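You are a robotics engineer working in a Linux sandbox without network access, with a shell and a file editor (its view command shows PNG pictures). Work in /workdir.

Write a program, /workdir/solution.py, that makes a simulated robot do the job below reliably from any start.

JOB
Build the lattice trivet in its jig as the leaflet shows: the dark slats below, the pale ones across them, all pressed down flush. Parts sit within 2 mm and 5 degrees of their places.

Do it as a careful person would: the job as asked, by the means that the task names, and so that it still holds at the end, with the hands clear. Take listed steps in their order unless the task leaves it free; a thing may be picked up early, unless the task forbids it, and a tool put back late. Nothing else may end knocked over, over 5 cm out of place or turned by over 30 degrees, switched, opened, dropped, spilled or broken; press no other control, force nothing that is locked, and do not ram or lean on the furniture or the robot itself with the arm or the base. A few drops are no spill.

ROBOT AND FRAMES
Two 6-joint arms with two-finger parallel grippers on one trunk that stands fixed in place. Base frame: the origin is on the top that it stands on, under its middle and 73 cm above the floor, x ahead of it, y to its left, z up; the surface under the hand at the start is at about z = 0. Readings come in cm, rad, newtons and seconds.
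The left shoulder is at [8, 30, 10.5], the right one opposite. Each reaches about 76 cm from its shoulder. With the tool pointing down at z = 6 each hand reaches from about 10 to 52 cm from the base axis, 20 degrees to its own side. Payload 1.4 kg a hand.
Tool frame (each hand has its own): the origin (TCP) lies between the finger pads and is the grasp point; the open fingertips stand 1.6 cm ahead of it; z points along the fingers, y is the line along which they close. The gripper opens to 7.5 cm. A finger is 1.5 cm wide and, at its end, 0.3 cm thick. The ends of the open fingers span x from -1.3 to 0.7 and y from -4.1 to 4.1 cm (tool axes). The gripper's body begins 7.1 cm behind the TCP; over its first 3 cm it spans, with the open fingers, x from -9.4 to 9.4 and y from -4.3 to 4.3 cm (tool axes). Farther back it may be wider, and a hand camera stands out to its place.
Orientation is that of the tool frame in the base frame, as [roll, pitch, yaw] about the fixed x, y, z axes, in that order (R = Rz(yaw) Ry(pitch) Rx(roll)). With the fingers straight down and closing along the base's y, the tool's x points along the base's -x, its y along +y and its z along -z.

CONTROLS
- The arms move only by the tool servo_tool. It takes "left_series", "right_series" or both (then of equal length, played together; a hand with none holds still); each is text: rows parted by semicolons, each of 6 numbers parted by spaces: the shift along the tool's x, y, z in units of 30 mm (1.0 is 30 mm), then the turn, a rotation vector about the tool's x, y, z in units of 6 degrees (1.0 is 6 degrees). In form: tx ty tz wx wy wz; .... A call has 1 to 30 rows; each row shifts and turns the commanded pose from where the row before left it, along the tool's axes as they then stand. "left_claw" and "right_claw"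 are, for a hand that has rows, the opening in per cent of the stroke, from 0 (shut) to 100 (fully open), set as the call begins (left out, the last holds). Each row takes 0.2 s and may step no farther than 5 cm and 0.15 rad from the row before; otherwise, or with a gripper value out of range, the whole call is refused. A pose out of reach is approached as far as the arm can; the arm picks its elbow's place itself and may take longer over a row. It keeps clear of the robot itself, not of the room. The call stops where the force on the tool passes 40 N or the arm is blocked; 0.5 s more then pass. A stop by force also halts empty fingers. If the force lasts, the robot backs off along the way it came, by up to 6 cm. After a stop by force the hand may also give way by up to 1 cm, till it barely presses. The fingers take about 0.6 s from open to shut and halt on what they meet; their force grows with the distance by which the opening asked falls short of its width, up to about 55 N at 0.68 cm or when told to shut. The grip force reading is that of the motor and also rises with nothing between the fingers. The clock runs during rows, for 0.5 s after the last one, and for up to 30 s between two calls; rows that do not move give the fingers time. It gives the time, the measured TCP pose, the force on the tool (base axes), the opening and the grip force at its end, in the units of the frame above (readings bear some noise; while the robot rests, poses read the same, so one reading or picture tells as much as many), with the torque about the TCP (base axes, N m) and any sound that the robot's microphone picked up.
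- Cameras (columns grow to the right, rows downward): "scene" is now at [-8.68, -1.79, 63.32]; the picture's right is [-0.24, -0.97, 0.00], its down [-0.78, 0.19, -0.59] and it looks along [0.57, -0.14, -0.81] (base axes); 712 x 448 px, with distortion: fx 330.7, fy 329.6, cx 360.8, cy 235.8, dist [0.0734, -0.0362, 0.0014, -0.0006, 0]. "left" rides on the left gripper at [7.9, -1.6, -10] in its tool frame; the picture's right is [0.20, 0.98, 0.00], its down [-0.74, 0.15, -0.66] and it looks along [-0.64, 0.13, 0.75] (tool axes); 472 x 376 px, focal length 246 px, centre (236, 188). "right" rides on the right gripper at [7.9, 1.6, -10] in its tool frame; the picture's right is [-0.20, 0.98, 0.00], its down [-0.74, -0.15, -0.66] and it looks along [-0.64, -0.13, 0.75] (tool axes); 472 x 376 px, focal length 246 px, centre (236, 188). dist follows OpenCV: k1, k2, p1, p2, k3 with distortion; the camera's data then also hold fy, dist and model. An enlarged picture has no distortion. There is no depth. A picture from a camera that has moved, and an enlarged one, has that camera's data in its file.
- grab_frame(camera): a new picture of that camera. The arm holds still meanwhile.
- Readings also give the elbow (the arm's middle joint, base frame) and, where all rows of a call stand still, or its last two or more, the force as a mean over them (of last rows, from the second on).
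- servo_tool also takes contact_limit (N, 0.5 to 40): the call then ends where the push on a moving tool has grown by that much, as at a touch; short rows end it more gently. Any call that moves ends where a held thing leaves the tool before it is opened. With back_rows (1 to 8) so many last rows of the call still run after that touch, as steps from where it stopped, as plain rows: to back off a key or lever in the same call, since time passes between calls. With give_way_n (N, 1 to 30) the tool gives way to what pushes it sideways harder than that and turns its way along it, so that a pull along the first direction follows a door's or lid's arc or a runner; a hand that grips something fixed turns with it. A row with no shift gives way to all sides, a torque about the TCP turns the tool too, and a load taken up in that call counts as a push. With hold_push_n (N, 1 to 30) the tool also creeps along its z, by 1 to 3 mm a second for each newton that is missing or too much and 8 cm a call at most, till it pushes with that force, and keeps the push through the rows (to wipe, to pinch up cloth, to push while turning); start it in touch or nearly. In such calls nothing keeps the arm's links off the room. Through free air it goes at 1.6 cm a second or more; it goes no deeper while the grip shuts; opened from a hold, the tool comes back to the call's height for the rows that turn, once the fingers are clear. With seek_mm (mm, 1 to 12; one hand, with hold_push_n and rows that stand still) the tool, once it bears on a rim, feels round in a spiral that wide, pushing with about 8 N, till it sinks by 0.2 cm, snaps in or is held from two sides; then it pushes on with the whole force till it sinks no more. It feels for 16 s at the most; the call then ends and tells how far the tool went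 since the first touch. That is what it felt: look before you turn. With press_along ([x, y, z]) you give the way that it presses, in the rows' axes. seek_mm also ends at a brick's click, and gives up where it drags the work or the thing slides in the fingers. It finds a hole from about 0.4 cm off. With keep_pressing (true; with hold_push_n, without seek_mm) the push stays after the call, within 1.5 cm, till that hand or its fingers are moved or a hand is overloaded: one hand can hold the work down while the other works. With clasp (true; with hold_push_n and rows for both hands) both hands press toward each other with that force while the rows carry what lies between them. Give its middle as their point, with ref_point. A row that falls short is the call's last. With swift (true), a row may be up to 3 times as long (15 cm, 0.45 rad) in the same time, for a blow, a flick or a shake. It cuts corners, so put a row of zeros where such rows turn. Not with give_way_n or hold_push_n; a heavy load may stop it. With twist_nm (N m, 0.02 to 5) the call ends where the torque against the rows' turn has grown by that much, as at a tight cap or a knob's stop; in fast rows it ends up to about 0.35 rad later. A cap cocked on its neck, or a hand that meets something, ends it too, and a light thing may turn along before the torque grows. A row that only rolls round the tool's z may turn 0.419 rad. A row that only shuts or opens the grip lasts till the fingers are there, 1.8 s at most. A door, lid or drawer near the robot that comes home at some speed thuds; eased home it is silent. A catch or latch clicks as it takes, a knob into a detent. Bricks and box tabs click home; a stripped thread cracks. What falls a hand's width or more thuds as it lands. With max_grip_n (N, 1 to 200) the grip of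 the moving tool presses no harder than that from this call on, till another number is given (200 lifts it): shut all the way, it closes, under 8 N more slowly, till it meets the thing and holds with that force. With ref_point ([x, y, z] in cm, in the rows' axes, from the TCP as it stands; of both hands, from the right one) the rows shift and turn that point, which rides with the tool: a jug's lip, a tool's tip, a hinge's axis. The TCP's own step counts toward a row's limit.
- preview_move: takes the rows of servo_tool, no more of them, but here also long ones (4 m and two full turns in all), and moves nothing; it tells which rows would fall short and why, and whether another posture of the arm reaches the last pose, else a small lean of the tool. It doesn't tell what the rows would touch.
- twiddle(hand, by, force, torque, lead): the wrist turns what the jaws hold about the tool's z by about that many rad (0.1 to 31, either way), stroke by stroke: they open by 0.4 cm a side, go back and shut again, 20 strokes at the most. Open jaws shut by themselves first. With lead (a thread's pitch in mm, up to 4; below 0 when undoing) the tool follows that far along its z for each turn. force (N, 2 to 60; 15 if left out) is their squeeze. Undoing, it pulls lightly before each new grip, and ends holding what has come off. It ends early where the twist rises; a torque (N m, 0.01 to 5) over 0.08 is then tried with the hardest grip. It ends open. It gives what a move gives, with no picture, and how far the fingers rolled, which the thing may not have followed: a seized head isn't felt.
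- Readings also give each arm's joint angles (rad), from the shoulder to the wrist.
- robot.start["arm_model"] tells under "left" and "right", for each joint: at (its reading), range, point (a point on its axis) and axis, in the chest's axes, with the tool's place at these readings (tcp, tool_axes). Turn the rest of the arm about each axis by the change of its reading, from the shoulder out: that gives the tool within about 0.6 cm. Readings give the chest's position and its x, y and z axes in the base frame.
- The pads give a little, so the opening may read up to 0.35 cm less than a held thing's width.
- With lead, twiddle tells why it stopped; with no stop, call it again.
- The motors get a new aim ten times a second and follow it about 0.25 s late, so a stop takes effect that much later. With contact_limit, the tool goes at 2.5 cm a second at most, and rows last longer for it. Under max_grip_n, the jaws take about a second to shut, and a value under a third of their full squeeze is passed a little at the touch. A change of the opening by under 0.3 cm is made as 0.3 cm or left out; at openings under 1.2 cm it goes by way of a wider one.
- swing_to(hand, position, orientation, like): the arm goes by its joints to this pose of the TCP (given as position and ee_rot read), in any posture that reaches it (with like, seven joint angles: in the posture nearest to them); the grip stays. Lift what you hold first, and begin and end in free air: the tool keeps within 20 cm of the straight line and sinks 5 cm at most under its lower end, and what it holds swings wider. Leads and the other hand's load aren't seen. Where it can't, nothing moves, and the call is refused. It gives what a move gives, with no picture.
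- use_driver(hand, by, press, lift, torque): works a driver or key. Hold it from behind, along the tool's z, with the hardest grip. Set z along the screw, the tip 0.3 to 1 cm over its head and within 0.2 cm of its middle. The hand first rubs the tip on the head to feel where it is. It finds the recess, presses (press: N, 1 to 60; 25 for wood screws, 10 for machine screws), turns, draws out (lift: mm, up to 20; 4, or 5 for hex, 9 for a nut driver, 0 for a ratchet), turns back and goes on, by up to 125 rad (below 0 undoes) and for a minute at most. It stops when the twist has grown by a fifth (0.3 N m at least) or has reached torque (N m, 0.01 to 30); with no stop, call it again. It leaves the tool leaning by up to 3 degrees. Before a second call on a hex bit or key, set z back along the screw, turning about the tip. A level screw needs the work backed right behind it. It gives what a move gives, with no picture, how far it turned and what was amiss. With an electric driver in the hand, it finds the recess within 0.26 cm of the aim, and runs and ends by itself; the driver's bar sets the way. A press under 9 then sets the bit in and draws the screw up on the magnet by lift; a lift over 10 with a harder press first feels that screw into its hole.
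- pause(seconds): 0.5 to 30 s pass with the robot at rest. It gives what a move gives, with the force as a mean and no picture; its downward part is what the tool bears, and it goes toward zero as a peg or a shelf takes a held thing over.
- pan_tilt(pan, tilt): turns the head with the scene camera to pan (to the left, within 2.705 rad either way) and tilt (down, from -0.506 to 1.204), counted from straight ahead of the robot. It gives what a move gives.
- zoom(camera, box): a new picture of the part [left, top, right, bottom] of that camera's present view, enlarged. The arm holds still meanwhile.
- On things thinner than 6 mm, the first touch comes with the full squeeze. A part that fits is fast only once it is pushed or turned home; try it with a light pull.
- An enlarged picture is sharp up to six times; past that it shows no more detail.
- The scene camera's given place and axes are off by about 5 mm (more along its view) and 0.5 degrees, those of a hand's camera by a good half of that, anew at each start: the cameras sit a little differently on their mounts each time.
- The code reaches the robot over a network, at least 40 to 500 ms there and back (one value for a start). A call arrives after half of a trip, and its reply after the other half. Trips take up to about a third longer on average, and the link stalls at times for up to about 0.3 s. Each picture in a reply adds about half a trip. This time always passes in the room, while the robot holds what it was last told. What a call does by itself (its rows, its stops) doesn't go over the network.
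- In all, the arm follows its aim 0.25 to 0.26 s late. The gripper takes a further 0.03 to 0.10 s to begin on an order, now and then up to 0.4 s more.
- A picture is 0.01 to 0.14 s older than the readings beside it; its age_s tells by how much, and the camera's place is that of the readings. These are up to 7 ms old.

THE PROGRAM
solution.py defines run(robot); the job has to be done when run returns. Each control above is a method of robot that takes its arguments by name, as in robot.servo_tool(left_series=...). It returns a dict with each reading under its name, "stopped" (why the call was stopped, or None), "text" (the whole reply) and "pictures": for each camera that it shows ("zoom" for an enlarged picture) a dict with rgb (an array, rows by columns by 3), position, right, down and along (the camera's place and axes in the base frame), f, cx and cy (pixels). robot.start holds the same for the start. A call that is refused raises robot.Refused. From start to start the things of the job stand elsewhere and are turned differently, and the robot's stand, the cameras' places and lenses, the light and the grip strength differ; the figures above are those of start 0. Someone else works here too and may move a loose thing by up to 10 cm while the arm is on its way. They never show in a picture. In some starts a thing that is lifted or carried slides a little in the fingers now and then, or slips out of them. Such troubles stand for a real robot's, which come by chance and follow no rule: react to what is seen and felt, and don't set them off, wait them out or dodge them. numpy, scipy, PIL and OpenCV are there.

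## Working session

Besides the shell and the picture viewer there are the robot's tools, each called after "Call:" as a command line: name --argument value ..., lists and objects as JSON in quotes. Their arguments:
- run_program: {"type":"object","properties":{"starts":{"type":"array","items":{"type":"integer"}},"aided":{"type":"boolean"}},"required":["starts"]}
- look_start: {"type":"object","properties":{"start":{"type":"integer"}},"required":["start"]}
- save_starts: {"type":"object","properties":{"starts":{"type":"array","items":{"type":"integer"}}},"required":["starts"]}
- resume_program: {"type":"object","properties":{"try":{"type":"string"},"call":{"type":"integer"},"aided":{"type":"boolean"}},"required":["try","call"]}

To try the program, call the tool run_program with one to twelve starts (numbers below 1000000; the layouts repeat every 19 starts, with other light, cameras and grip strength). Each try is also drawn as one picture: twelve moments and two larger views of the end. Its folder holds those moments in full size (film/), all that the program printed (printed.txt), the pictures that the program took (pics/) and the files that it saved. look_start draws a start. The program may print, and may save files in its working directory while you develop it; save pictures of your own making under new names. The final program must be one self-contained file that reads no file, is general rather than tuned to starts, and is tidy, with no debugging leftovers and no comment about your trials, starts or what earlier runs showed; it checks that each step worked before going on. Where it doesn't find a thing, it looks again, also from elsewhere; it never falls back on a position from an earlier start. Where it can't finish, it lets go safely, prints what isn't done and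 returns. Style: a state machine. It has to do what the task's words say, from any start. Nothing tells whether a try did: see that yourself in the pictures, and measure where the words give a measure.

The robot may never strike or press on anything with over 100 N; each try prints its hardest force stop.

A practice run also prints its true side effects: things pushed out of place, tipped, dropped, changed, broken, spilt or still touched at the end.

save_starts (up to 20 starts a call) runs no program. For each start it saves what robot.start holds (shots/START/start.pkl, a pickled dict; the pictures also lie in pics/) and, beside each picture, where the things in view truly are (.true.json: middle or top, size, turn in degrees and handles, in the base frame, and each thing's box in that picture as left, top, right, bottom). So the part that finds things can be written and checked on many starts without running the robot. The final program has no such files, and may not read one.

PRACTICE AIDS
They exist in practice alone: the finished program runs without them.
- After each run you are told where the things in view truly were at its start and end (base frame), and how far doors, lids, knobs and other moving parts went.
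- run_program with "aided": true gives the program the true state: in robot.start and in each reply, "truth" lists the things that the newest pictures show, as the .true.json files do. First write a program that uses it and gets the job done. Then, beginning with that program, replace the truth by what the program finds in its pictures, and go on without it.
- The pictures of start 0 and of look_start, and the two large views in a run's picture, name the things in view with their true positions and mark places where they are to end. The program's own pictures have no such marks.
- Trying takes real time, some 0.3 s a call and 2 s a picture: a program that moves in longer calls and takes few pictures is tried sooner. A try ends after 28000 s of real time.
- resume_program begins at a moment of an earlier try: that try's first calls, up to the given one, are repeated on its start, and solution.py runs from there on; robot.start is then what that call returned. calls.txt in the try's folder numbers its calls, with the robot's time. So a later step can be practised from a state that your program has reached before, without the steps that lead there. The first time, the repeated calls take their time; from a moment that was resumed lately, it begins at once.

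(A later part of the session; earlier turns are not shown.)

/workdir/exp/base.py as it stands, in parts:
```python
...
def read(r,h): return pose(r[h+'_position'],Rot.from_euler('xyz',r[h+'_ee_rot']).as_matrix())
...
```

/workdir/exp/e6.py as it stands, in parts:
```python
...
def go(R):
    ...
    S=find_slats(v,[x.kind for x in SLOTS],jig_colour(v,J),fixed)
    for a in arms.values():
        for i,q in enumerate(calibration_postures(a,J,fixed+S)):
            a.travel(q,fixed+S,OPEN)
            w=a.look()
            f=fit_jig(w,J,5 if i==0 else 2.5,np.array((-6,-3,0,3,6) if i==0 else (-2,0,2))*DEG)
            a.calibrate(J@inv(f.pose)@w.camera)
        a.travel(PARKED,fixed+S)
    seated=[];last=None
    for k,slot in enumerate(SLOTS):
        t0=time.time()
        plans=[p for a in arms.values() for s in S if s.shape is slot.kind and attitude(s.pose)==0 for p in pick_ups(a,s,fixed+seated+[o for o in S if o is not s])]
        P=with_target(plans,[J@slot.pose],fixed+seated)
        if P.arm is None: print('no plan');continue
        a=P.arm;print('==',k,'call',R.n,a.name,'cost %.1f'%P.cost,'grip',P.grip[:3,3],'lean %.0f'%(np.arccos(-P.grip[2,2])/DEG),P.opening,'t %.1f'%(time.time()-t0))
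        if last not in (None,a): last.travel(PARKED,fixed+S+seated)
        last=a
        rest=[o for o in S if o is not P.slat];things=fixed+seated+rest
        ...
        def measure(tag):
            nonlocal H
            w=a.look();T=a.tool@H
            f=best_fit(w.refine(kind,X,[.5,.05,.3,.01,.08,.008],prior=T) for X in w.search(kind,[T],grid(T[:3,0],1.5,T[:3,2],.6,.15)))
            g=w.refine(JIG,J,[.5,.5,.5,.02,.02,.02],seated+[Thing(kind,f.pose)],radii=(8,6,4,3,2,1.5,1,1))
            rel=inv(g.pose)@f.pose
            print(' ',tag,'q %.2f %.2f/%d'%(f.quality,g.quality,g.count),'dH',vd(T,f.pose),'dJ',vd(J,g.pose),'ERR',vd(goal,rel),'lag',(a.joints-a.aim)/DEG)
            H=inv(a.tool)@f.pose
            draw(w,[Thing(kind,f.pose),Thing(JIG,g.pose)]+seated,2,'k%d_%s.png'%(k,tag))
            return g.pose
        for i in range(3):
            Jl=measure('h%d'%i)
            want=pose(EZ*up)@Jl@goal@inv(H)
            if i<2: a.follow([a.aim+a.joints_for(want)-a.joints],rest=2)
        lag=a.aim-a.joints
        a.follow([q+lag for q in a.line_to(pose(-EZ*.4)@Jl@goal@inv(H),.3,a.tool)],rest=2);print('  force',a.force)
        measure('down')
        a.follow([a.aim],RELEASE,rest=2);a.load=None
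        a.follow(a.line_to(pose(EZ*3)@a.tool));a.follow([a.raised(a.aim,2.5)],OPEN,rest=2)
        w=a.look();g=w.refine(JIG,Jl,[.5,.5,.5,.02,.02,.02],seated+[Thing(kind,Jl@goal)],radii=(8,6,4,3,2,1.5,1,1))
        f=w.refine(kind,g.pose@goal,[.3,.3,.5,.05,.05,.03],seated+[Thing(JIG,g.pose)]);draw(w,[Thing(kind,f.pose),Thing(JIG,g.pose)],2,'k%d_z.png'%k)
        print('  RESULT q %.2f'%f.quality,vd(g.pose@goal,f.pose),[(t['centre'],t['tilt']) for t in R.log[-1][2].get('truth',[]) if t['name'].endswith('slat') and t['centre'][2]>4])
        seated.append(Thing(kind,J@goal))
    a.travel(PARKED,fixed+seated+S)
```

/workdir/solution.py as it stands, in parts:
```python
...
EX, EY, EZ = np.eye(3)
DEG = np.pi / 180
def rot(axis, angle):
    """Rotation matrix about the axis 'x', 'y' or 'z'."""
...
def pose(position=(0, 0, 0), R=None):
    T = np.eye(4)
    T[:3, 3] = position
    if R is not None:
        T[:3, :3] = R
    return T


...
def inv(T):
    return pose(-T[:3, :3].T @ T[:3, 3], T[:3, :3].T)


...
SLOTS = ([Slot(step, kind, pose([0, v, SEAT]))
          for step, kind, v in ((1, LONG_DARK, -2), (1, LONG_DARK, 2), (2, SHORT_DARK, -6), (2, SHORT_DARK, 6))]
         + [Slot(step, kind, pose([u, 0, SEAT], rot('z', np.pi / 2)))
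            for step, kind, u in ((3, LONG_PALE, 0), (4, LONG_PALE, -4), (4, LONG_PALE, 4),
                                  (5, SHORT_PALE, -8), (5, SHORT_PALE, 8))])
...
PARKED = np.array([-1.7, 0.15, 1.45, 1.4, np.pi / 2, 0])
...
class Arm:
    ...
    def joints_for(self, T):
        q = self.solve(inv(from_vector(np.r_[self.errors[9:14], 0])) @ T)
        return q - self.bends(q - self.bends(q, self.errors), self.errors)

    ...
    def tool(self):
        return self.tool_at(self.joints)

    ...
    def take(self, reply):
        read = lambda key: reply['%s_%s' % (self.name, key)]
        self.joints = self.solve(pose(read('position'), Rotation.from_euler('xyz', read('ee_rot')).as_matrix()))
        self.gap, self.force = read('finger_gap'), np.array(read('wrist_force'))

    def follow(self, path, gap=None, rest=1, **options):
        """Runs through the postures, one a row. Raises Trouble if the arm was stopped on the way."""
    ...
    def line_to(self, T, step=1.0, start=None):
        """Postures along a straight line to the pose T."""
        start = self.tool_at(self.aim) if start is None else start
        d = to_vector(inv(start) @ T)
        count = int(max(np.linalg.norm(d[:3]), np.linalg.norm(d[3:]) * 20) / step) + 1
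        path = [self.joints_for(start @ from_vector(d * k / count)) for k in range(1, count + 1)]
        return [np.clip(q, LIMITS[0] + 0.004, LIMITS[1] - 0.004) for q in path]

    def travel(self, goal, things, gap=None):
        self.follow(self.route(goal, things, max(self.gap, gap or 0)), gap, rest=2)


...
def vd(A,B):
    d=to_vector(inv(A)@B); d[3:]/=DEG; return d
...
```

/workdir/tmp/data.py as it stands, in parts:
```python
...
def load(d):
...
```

View /workdir/tmp/a.png

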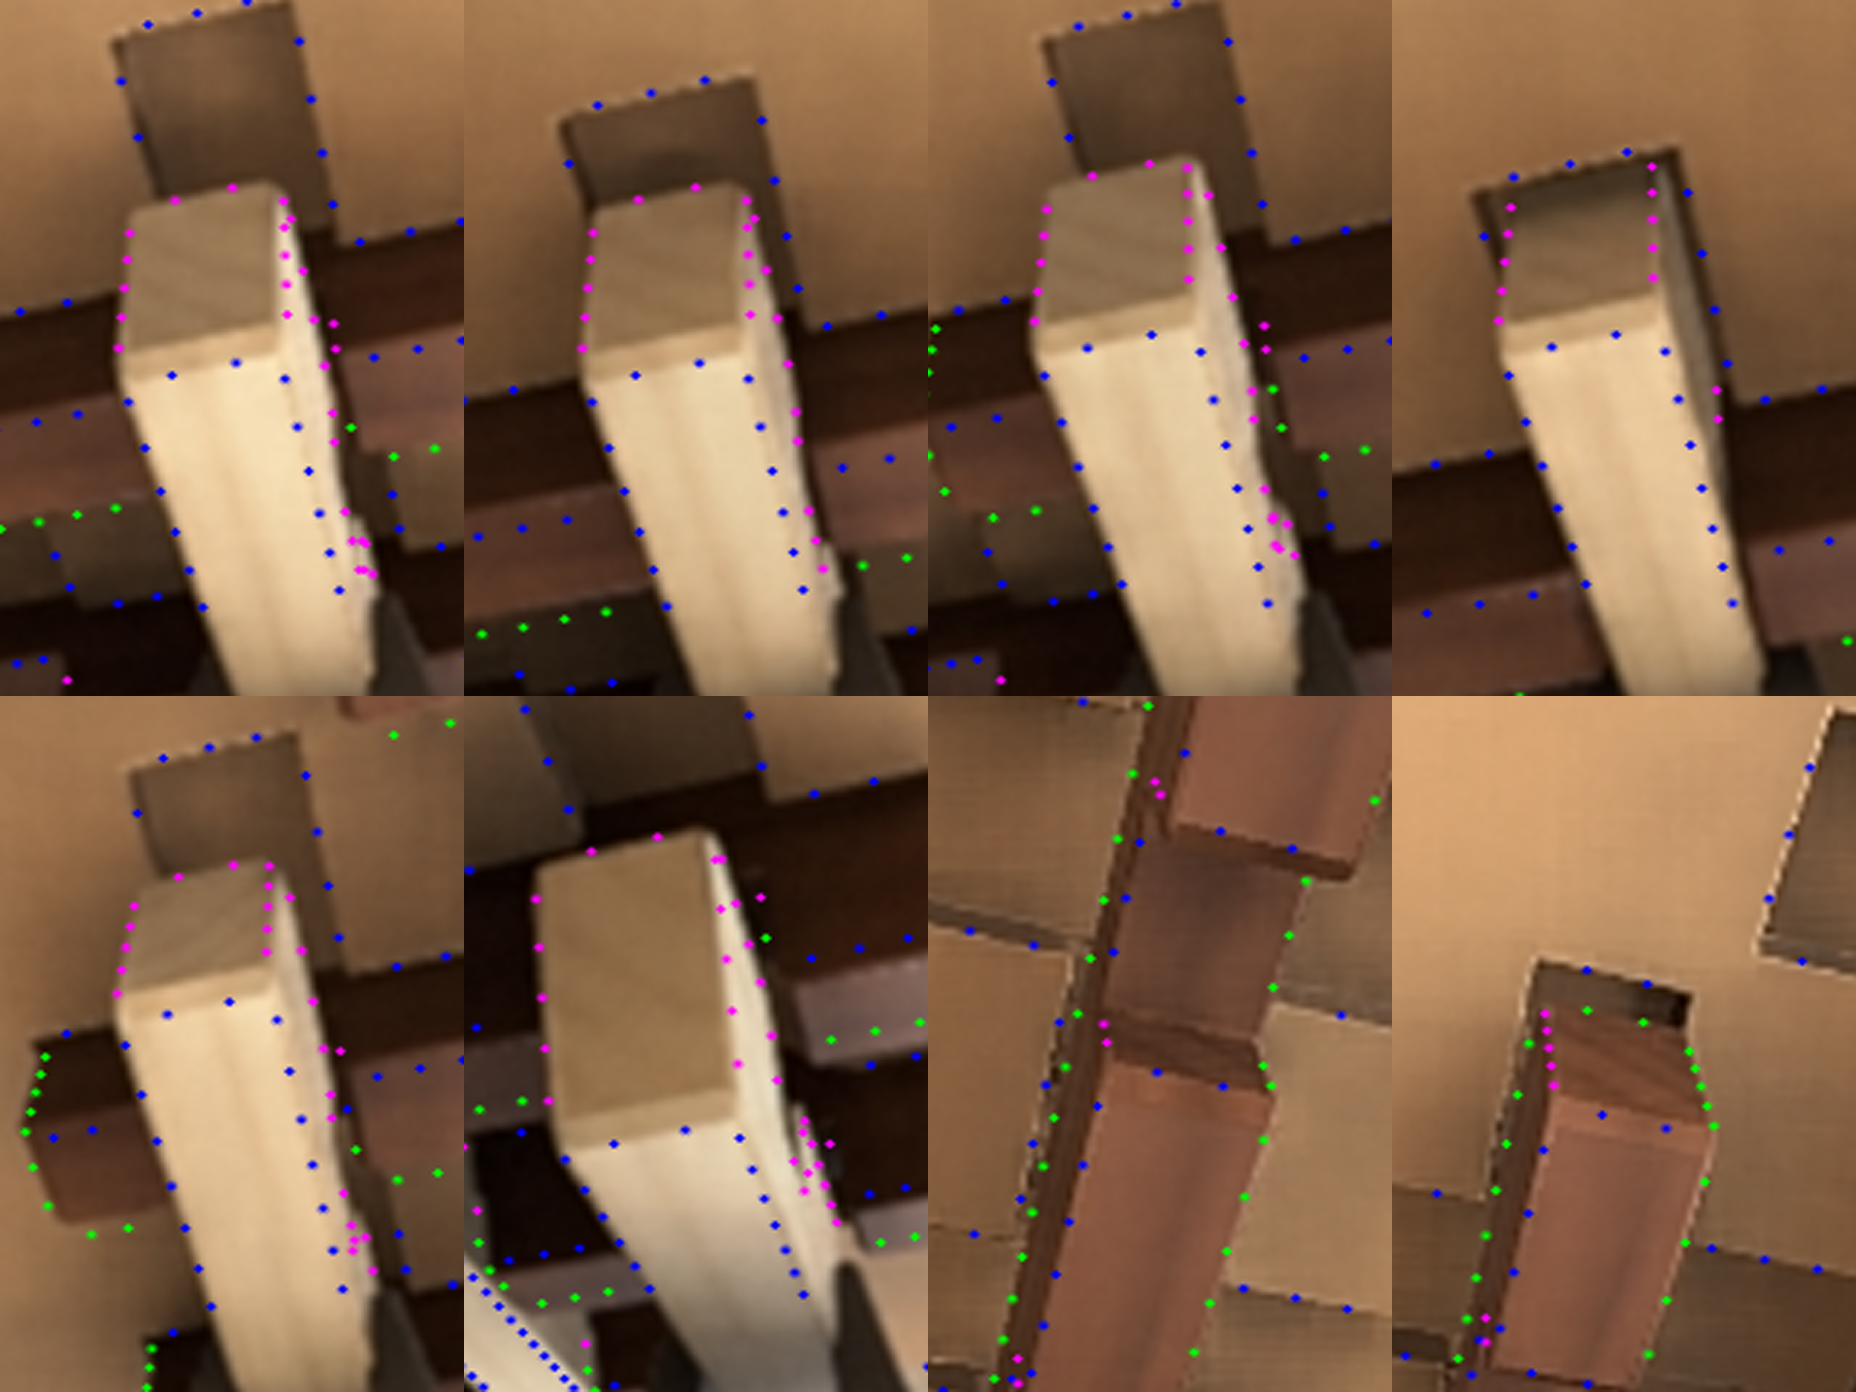

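```bash
cd /workdir; python3 - <<'E'
import pickle,collections
L=pickle.load(open('runs/011_start4/log.pkl','rb'))
print(collections.Counter(k for n,a,r in L for k in r))
E
python3 - <<'E'
s=open('/workdir/exp/e6.py').read()
s=s.replace('''        for i in range(3):
            Jl=measure('h%d'%i)
''','''        if k in (1,4):
            quiet[0]=True
            for off in ((.25,0,0),(0,.2,0),(0,0,1.),(-.35,.1,0),(.1,-.3,.7),(.3,.3,-1)):
              for method in ('wiggle','seek'):
                O=pose([off[0],off[1],0],rot('z',off[2]*DEG))
                for i in range(3):
                    if i!=1: Jl=measure('t')
                    want=pose(EZ*up)@Jl@goal@O@inv(H)
                    if i<2: a.follow([a.aim+a.joints_for(want)-a.joints],rest=1)
                e=vd(goal,inv(Jl)@a.tool@H);start=a.aim
                hgt=lambda:(a.tool@H)[2,3]-(Jl@goal)[2,3]
                lag=a.aim-a.joints;base=a.tool
                low=pose(-EZ*(hgt()+.3))@base
                a.follow([q+lag for q in a.line_to(low,.3,a.tool)],rest=2);hs=[hgt()]
                if hs[-1]>.35:
                    if method=='wiggle':
                        for r in (.3,.5,.7,.9):
                            C=pose(EZ*(min(hgt(),1.1)-.7+.3))@low@H
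                            path=[a.joints_for(C@pose([r*np.cos(t),r*np.sin(t),0],rot('z',2.5*r*DEG*np.sin(2*t)))@inv(H))+lag for t in np.arange(10)*np.pi/4]
                            a.follow(path+[a.joints_for(C@inv(H))+lag],rest=1);hs.append(hgt())
                            if hs[-1]<.35: break
                    else:
                        r=R.servo_tool(**{a.name+'_series':'0 0 0 0 0 0; 0 0 0 0 0 0'},hold_push_n=6,seek_mm=5,press_along=list(-a.tool[2,:3]));a.take(r);hs.append(hgt());a.aim=a.joints
                        print([l for l in r['text'].split('\\n') if not l.startswith(('left','right','chest','head'))][:3])
                print(k,method,off,'actual',e[[0,1,5,4]],'heights',np.array(hs),'F',a.force,'dJ',vd(J,Jl)[[0,1,5]])
                a.follow(a.line_to(pose(EZ*up)@Jl@goal@inv(H),.7),rest=1)
            quiet[0]=False
        for i in range(3):
            Jl=measure('h%d'%i)
''').replace("            print(' ',tag,","            if not quiet[0]: print(' ',tag,").replace("    seated=[];last=None","    seated=[];last=None;quiet=[False]").replace("enumerate(SLOTS)","enumerate(SLOTS[:5])").replace("    a.travel(PARKED,fixed+seated+S)\n","").replace(",[(t['centre'],t['tilt']) for t in R.log[-1][2].get('truth',[]) if t['name'].endswith('slat') and t['centre'][2]>4]","")
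open('/workdir/exp/e7.py','w').write(s)
E
cat src/*.py exp/e7.py > solution.py
```

```text
Counter({'stopped': 203, 'text': 203, 'truth': 203, 'pictures': 203, 'clock': 132, 'left_position': 132, 'left_ee_rot': 132, 'left_wrist_force': 132, 'left_moment': 132, 'left_finger_gap': 132, 'left_finger_force': 132, 'left_joint angles': 132, 'left_elbow': 132, 'right_position': 132, 'right_ee_rot': 132, 'right_wrist_force': 132, 'right_moment': 132, 'right_finger_gap': 132, 'right_finger_force': 132, 'right_joint angles': 132, 'right_elbow': 132, 'chest position': 132, 'chest axes': 132, 'head pan, tilt': 132, 'left_mean force': 103, 'right_mean force': 103, "right joints allow a turn about the tool's z of": 70, 'taken': 65, "left joints allow a turn about the tool's z of": 60, 'arm_model': 1, '2.93 times; it has an f, cx and cy of its own': 1, '3.09 times; it has an f, cx and cy of its own': 1, '2.94 times; it has an f, cx and cy of its own': 1, '3.69 times; it has an f, cx and cy of its own': 1, '3.79 times; it has an f, cx and cy of its own': 1, '3.64 times; it has an f, cx and cy of its own': 1})
```

Call:
run_program --starts '[4,5]'

```text
start 4: the program crashed; ended at 337 s after 183 calls; force stops 1, the hardest at 40 N; side effects: none; picture: runs/012_start4/film.png
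truly, at the start (base frame, cm): trivet jig middle [38.0, 4.1, 2.0], turned -90.0 degrees; long walnut slat middle [36.7, 36.3, 2.0], turned -2.0 degrees; long walnut slat middle [47.1, 26.7, 2.0], turned -4.0 degrees; short walnut slat middle [32.3, 26.8, 2.0], turned -104.0 degrees; short walnut slat middle [47.7, 30.6, 2.0], turned 2.0 degrees; long maple slat middle [38.3, -16.8, 2.0], turned 6.0 degrees; long maple slat middle [38.1, -27.7, 2.0], turned -1.0 degrees; long maple slat middle [37.2, -32.4, 2.0], turned -2.0 degrees; short maple slat middle [38.0, -23.1, 2.0], turned -3.0 degrees; short maple slat middle [32.9, -39.2, 2.0], turned -151.0 degrees; dark slat board middle [38.6, 33.3, 0.5], turned -90.0 degrees; pale slat board middle [38.1, -27.7, 0.5], turned -92.0 degrees; orange featherboard middle [38.4, 61.0, 0.7], turned 1.0 degrees; trivet leaflet middle [66.0, 1.2, 13.3], turned -92.0 degrees; new featherboard middle [38.4, 70.5, 0.7], turned -4.0 degrees
truly, at the end (base frame, cm): trivet jig middle [38.0, 4.1, 2.0], turned -90.0 degrees; long walnut slat middle [31.7, -4.3, 4.5], turned -95.0 degrees; long walnut slat middle [35.7, 4.1, 4.4], turned -90.0 degrees; short walnut slat middle [40.4, 2.0, 4.5], turned -81.0 degrees; short walnut slat middle [29.8, 3.8, 5.0], turned -96.0 degrees; long maple slat middle [38.3, -16.8, 2.0], turned 6.0 degrees; long maple slat middle [38.1, -27.7, 2.0], turned -1.0 degrees; long maple slat middle [37.2, -32.4, 2.0], turned -2.0 degrees; short maple slat middle [38.0, -23.1, 2.0], turned -3.0 degrees; short maple slat middle [32.9, -39.2, 2.0], turned -151.0 degrees; dark slat board middle [38.7, 33.3, 0.5], turned -91.0 degrees; trivet leaflet middle [66.0, 1.2, 13.3], turned -92.0 degrees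; pale slat board middle [38.1, -27.7, 0.5], turned -92.0 degrees
.07  0.16 -0.19] ERR [ 0.03  0.34 -0.1   1.06 -1.8   1.54] lag [ 0.57 -0.23  3.44 -3.95 -2.55  2.32]
  h1 q 0.09 0.70/180 dH [-0.33 -0.01  0.16  0.03 -1.48 -0.04] dJ [ 0.1   0.05 -0.07  0.15  0.2   0.  ] ERR [-0.29  0.44  0.1   0.79 -2.81  0.4 ] lag [ 0.85  0.37  4.75 -4.52 -1.93  3.2 ]
  h2 q 0.13 0.71/183 dH [ 0.15 -0.03  0.26 -0.   -0.71 -0.11] dJ [ 0.08  0.03 -0.05 -0.03  0.16  0.08] ERR [-0.03  0.36  0.66  0.92 -0.88 -0.32] lag [ 1.2   0.67  5.47 -4.84 -2.16  3.44]
  force [ 0.1 -2.4  6. ]
  down q 0.17 0.71/181 dH [ 0.28 -0.01  0.14  0.02  5.64  0.06] dJ [ 0.11  0.01 -0.09  0.06  0.2   0.03] ERR [ 0.26  0.34  0.79  0.56  5.47 -0.04] lag [ 1.33  0.62  3.28 -1.99 -2.4   3.41]
  RESULT q 0.19 [ 0.02  0.45 -0.02 -0.87  1.34 -0.48]
== 3 call 168 left cost 2.5 grip [ 2.49 -0.    1.53] lean 3 2.7 t 0.2
 look q 0.75 [ 0.32 -0.22  0.01 -0.72 -0.09  0.  ]
 at grasp [ 0.81 -0.81  1.06  0.89  0.92 -1.2 ]
 gap 1.13 59.3
  h0 q 0.56 0.59/164 dH [-0.97  0.    0.12  0.01 -3.6   0.06] dJ [-0.15  0.15 -0.13  0.24  0.18 -0.14] ERR [-2.42  0.69  0.88  1.29 -1.92  2.19] lag [ 1.45  0.95 -0.53 -0.96 -2.18  3.58]
  h1 q 0.58 0.57/159 dH [ 0.07  0.    0.05  0.03 -1.37  0.01] dJ [ 0.14 -0.05 -0.11 -0.04 -0.07  0.12] ERR [-1.6   1.41  0.6   2.17  1.43 -1.03] lag [ 2.8   1.02  0.6  -2.69 -5.26  4.45]
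  h2 q 0.65 0.60/146 dH [ 0.02  0.01  0.02  0.07 -0.18  0.07] dJ [ 0.18 -0.09 -0.09 -0.13 -0.19  0.09] ERR [-0.66  1.25  0.61  2.76  1.11 -0.58] lag [ 3.52  1.37  1.17 -2.54 -7.88  4.71]
  force [-6.9 -5.7 13.1]
  down q 0.64 0.67/122 dH [ 0.02 -0.    0.03  0.03 -0.06  0.03] dJ [ 0.24 -0.17 -0.14 -0.18 -0.23  0.28] ERR [-0.49  1.21  0.67  2.27  1.38 -0.39] lag [  4.03   0.44   0.21  -0.06 -10.36   5.22]
Traceback (most recent call last):
  File "solution.py", line 941, in run
    try: go(R)
         ~~^^^
  File "solution.py", line 1027, in go
    a.follow([a.aim],RELEASE,rest=2);a.load=None
    ~~~~~~~~^^^^^^^^^^^^^^^^^^^^^^^^
  File "solution.py", line 808, in follow
    raise Trouble('the %s arm was stopped: %s' % (self.name, reply['stopped'] or 'out of reach'))
<run_path>.Trouble: the left arm was stopped: stopped in row 1 (left hand): the force on the tool passed its limit at 40 N (the readings are from after the stop); the commanded pose is now the measured one

start 5: the program crashed; ended at 236 s after 108 calls; force stops 0; side effects: trivet dark1 is still touched; picture: runs/012_start5/film.png
truly, at the start (base frame, cm): trivet jig middle [40.0, -3.0, 2.0], turned -90.0 degrees; long walnut slat middle [35.8, 29.5, 2.0], turned 179.0 degrees; long walnut slat middle [36.0, 16.8, 2.0], turned -162.0 degrees; short walnut slat middle [49.2, 30.0, 2.0], turned 97.0 degrees; short walnut slat middle [39.1, 34.2, 2.0], turned 170.0 degrees; long maple slat middle [41.3, -22.7, 2.0], turned 1.0 degrees; long maple slat middle [40.4, -32.3, 2.0], turned 0.0 degrees; long maple slat middle [39.5, -37.1, 2.0], turned -1.0 degrees; short maple slat middle [36.1, -27.6, 2.0], turned -168.0 degrees; short maple slat middle [42.9, -44.0, 2.0], turned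 -165.0 degrees; dark slat board middle [38.7, 28.8, 0.5], turned -88.0 degrees; pale slat board middle [40.4, -32.3, 0.5], turned -91.0 degrees; orange featherboard middle [38.4, 56.0, 0.7], turned 1.0 degrees; new featherboard middle [38.4, 65.5, 0.7], turned -4.0 degrees; trivet leaflet middle [68.2, -3.6, 13.3], turned -90.0 degrees
truly, at the end (base frame, cm): trivet jig middle [40.3, -3.3, 2.0], turned -89.0 degrees; long walnut slat middle [42.3, -3.3, 4.5], turned 91.0 degrees; long walnut slat middle [38.4, -2.7, 5.0], turned 91.0 degrees; short walnut slat middle [49.2, 30.0, 2.0], turned 97.0 degrees; short walnut slat middle [39.1, 34.2, 2.0], turned 170.0 degrees; long maple slat middle [41.3, -22.7, 2.0], turned 1.0 degrees; long maple slat middle [40.4, -32.3, 2.0], turned 0.0 degrees; long maple slat middle [39.5, -37.1, 2.0], turned -1.0 degrees; short maple slat middle [36.1, -27.6, 2.0], turned -168.0 degrees; short maple slat middle [42.9, -44.0, 2.0], turned -165.0 degrees; trivet leaflet middle [68.2, -3.6, 13.3], turned -90.0 degrees; dark slat board middle [38.7, 28.8, 0.5], turned -88.0 degrees; pale slat board middle [40.4, -32.3, 0.5], turned -91.0 degrees
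.55  1.61 -0.28] lag [-0.14 -0.84  1.26 -0.91  0.2  -0.23]
  h2 q 0.61 0.62/296 dH [ 0.04  0.01  0.01 -0.05 -0.81  0.05] dJ [ 0.02  0.2  -0.09  0.25 -0.13 -0.23] ERR [-0.04  0.05  0.91  0.26 -0.79 -0.21] lag [-0.16 -0.51  0.9  -0.65 -0.07 -0.45]
  force [ 2.8 -1.4  2.6]
  down q 0.59 0.62/287 dH [ 0.12  0.01 -0.    0.09 -0.6   0.14] dJ [ 0.    0.14 -0.11  0.14 -0.06 -0.24] ERR [ 0.02  0.01  0.2  -0.11 -0.7   0.07] lag [-0.02 -0.24 -0.92  0.67  0.15 -0.38]
  RESULT q 0.59 [-0.04  0.02 -0.05  0.04  0.26 -0.01]
== 1 call 56 left cost 2.5 grip [-2.49  0.    1.53] lean 3 2.7 t 0.3
 look q 0.62 [-0.15  0.2  -0.06 -0.03  0.62 -0.2 ]
 at grasp [-0.1  -0.03 -0.06  0.13 -0.14  0.06]
 gap 1.11 59.3
1 wiggle (0.25, 0, 0) actual [ 0.28 -0.01 -0.03 -0.62] heights [0.34] F [ 2.4 -2.8  4.2] dJ [-0.01  0.17 -0.32]
['clock: 183.8', 'the left tool went since the first touch: [-0.08, 0.28, -0.59]', 'stopped in row 2 (left hand): it sank and bears again, or is held from two sides; the commanded pose is now the measured one']
1 seek (0.25, 0, 0) actual [ 0.22  0.06 -0.18 -1.12] heights [ 0.53 -0.15] F [ 3.9 -5.4  3.4] dJ [-0.02  0.19 -0.38]
1 wiggle (0, 0.2, 0) actual [-0.17 -0.17 -0.13 -0.65] heights [-0.] F [ 1.5 -1.3  1.6] dJ [ 0.1   0.   -0.15]
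1 seek (0, 0.2, 0) actual [-0.17 -0.07  0.05 -0.01] heights [0.23] F [-4.1  4.8  0.2] dJ [ 0.07  0.16 -0.41]
1 wiggle (0, 0, 1.0) actual [-0.1  -0.2   0.83 -0.54] heights [0.55 0.55 0.6  0.49 0.42] F [ 2.  -3.7  2.2] dJ [ 0.04  0.18 -0.28]
['clock: 232.1', 'the left tool went since the first touch: [0.09, 0.09, -0.49]', 'stopped in row 2 (left hand): it sank and bears again, or is held from two sides; the commanded pose is now the measured one']
1 seek (0, 0, 1.0) actual [ 0.03 -0.25  0.59 -1.34] heights [0.47 0.03] F [ 2.2 -2.5  2.1] dJ [ 0.16  0.01 -0.05]
Traceback (most recent call last):
  File "solution.py", line 941, in run
    try: go(R)
         ~~^^^
  File "solution.py", line 1001, in go
    if i<2: a.follow([a.aim+a.joints_for(want)-a.joints],rest=1)
            ~~~~~~~~^^^^^^^^^^^^^^^^^^^^^^^^^^^^^^^^^^^^^^^^^^^^
  File "solution.py", line 808, in follow
    raise Trouble('the %s arm was stopped: %s' % (self.name, reply['stopped'] or 'out of reach'))
<run_path>.Trouble: the left arm was stopped: out of reach
```

```bash
cd /workdir; for s in 4 5; do grep -h -E "^[14] |^\[|RESULT" runs/012_start$s/printed.txt | cut -c1-230; echo; done
```

```text
  RESULT q 0.67 [ 0.02  0.   -0.06 -0.11  0.51  0.12]
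1 wiggle (0.25, 0, 0) actual [ 0.11  0.04 -0.45 -0.45] heights [0.35 0.17] F [-4.8  5.1 -0.6] dJ [-0.02  0.1  -0.15]
['clock: 178.9', 'the left tool went since the first touch: [-0.13, -0.07, -0.02]']
1 seek (0.25, 0, 0) actual [0.34 0.09 0.08 0.32] heights [0.45 0.32] F [ 2.6 -1.7  8.7] dJ [ 0.01  0.07 -0.18]
1 wiggle (0, 0.2, 0) actual [-0.    0.03  0.16  0.03] heights [0.22] F [4.1 0.1 3.4] dJ [-0.11  0.31 -0.34]
['clock: 208.0', 'the left tool went since the first touch: [0.01, 0.01, -0.49]']
1 seek (0, 0.2, 0) actual [-0.01  0.17  0.82 -0.57] heights [0.6  0.02] F [2.7 1.4 7.4] dJ [-0.07  0.39 -0.37]
1 wiggle (0, 0, 1.0) actual [ 0.    0.03  0.32 -0.56] heights [0.32] F [6.8 0.4 2.5] dJ [-0.09  0.4  -0.28]
['clock: 237.2', 'the left tool went since the first touch: [0.1, 0.03, -0.43]']
1 seek (0, 0, 1.0) actual [-0.07  0.07  0.4   0.49] heights [ 0.42 -0.23] F [ 1.7  4.5 10.2] dJ [-0.1   0.4  -0.27]
1 wiggle (-0.35, 0.1, 0) actual [-0.07  0.06  0.55 -0.31] heights [0.31] F [2.1 4.5 1.1] dJ [-0.22  0.3  -0.21]
1 seek (-0.35, 0.1, 0) actual [-0.09  0.04  0.34 -0.  ] heights [0.23] F [3.6 3.3 5.4] dJ [-0.25  0.28 -0.25]
1 wiggle (0.1, -0.3, 0.7) actual [-0.07  0.04  0.43 -0.74] heights [0.2] F [1.5 0.3 3.5] dJ [-0.12  0.2  -0.13]
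1 seek (0.1, -0.3, 0.7) actual [-0.01 -0.01  0.28 -1.23] heights [-0.07] F [-1.4  3.   0. ] dJ [-0.08  0.14  0.03]
1 wiggle (0.3, 0.3, -1) actual [-0.01  0.06 -0.12  0.78] heights [0.08] F [ 3.  -0.3  1.1] dJ [-0.09  0.34 -0.36]
1 seek (0.3, 0.3, -1) actual [-0.02  0.05 -0.11  0.23] heights [-0.] F [ 5.9 -1.9  1.5] dJ [-0.11  0.34 -0.32]
  RESULT q 0.63 [-0.02 -0.   -0.08 -0.01  0.61 -0.04]
  RESULT q 0.19 [ 0.02  0.45 -0.02 -0.87  1.34 -0.48]

  RESULT q 0.59 [-0.04  0.02 -0.05  0.04  0.26 -0.01]
1 wiggle (0.25, 0, 0) actual [ 0.28 -0.01 -0.03 -0.62] heights [0.34] F [ 2.4 -2.8  4.2] dJ [-0.01  0.17 -0.32]
['clock: 183.8', 'the left tool went since the first touch: [-0.08, 0.28, -0.59]', 'stopped in row 2 (left hand): it sank and bears again, or is held from two sides; the commanded pose is now the measured one']
1 seek (0.25, 0, 0) actual [ 0.22  0.06 -0.18 -1.12] heights [ 0.53 -0.15] F [ 3.9 -5.4  3.4] dJ [-0.02  0.19 -0.38]
1 wiggle (0, 0.2, 0) actual [-0.17 -0.17 -0.13 -0.65] heights [-0.] F [ 1.5 -1.3  1.6] dJ [ 0.1   0.   -0.15]
1 seek (0, 0.2, 0) actual [-0.17 -0.07  0.05 -0.01] heights [0.23] F [-4.1  4.8  0.2] dJ [ 0.07  0.16 -0.41]
1 wiggle (0, 0, 1.0) actual [-0.1  -0.2   0.83 -0.54] heights [0.55 0.55 0.6  0.49 0.42] F [ 2.  -3.7  2.2] dJ [ 0.04  0.18 -0.28]
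['clock: 232.1', 'the left tool went since the first touch: [0.09, 0.09, -0.49]', 'stopped in row 2 (left hand): it sank and bears again, or is held from two sides; the commanded pose is now the measured one']
1 seek (0, 0, 1.0) actual [ 0.03 -0.25  0.59 -1.34] heights [0.47 0.03] F [ 2.2 -2.5  2.1] dJ [ 0.16  0.01 -0.05]
```

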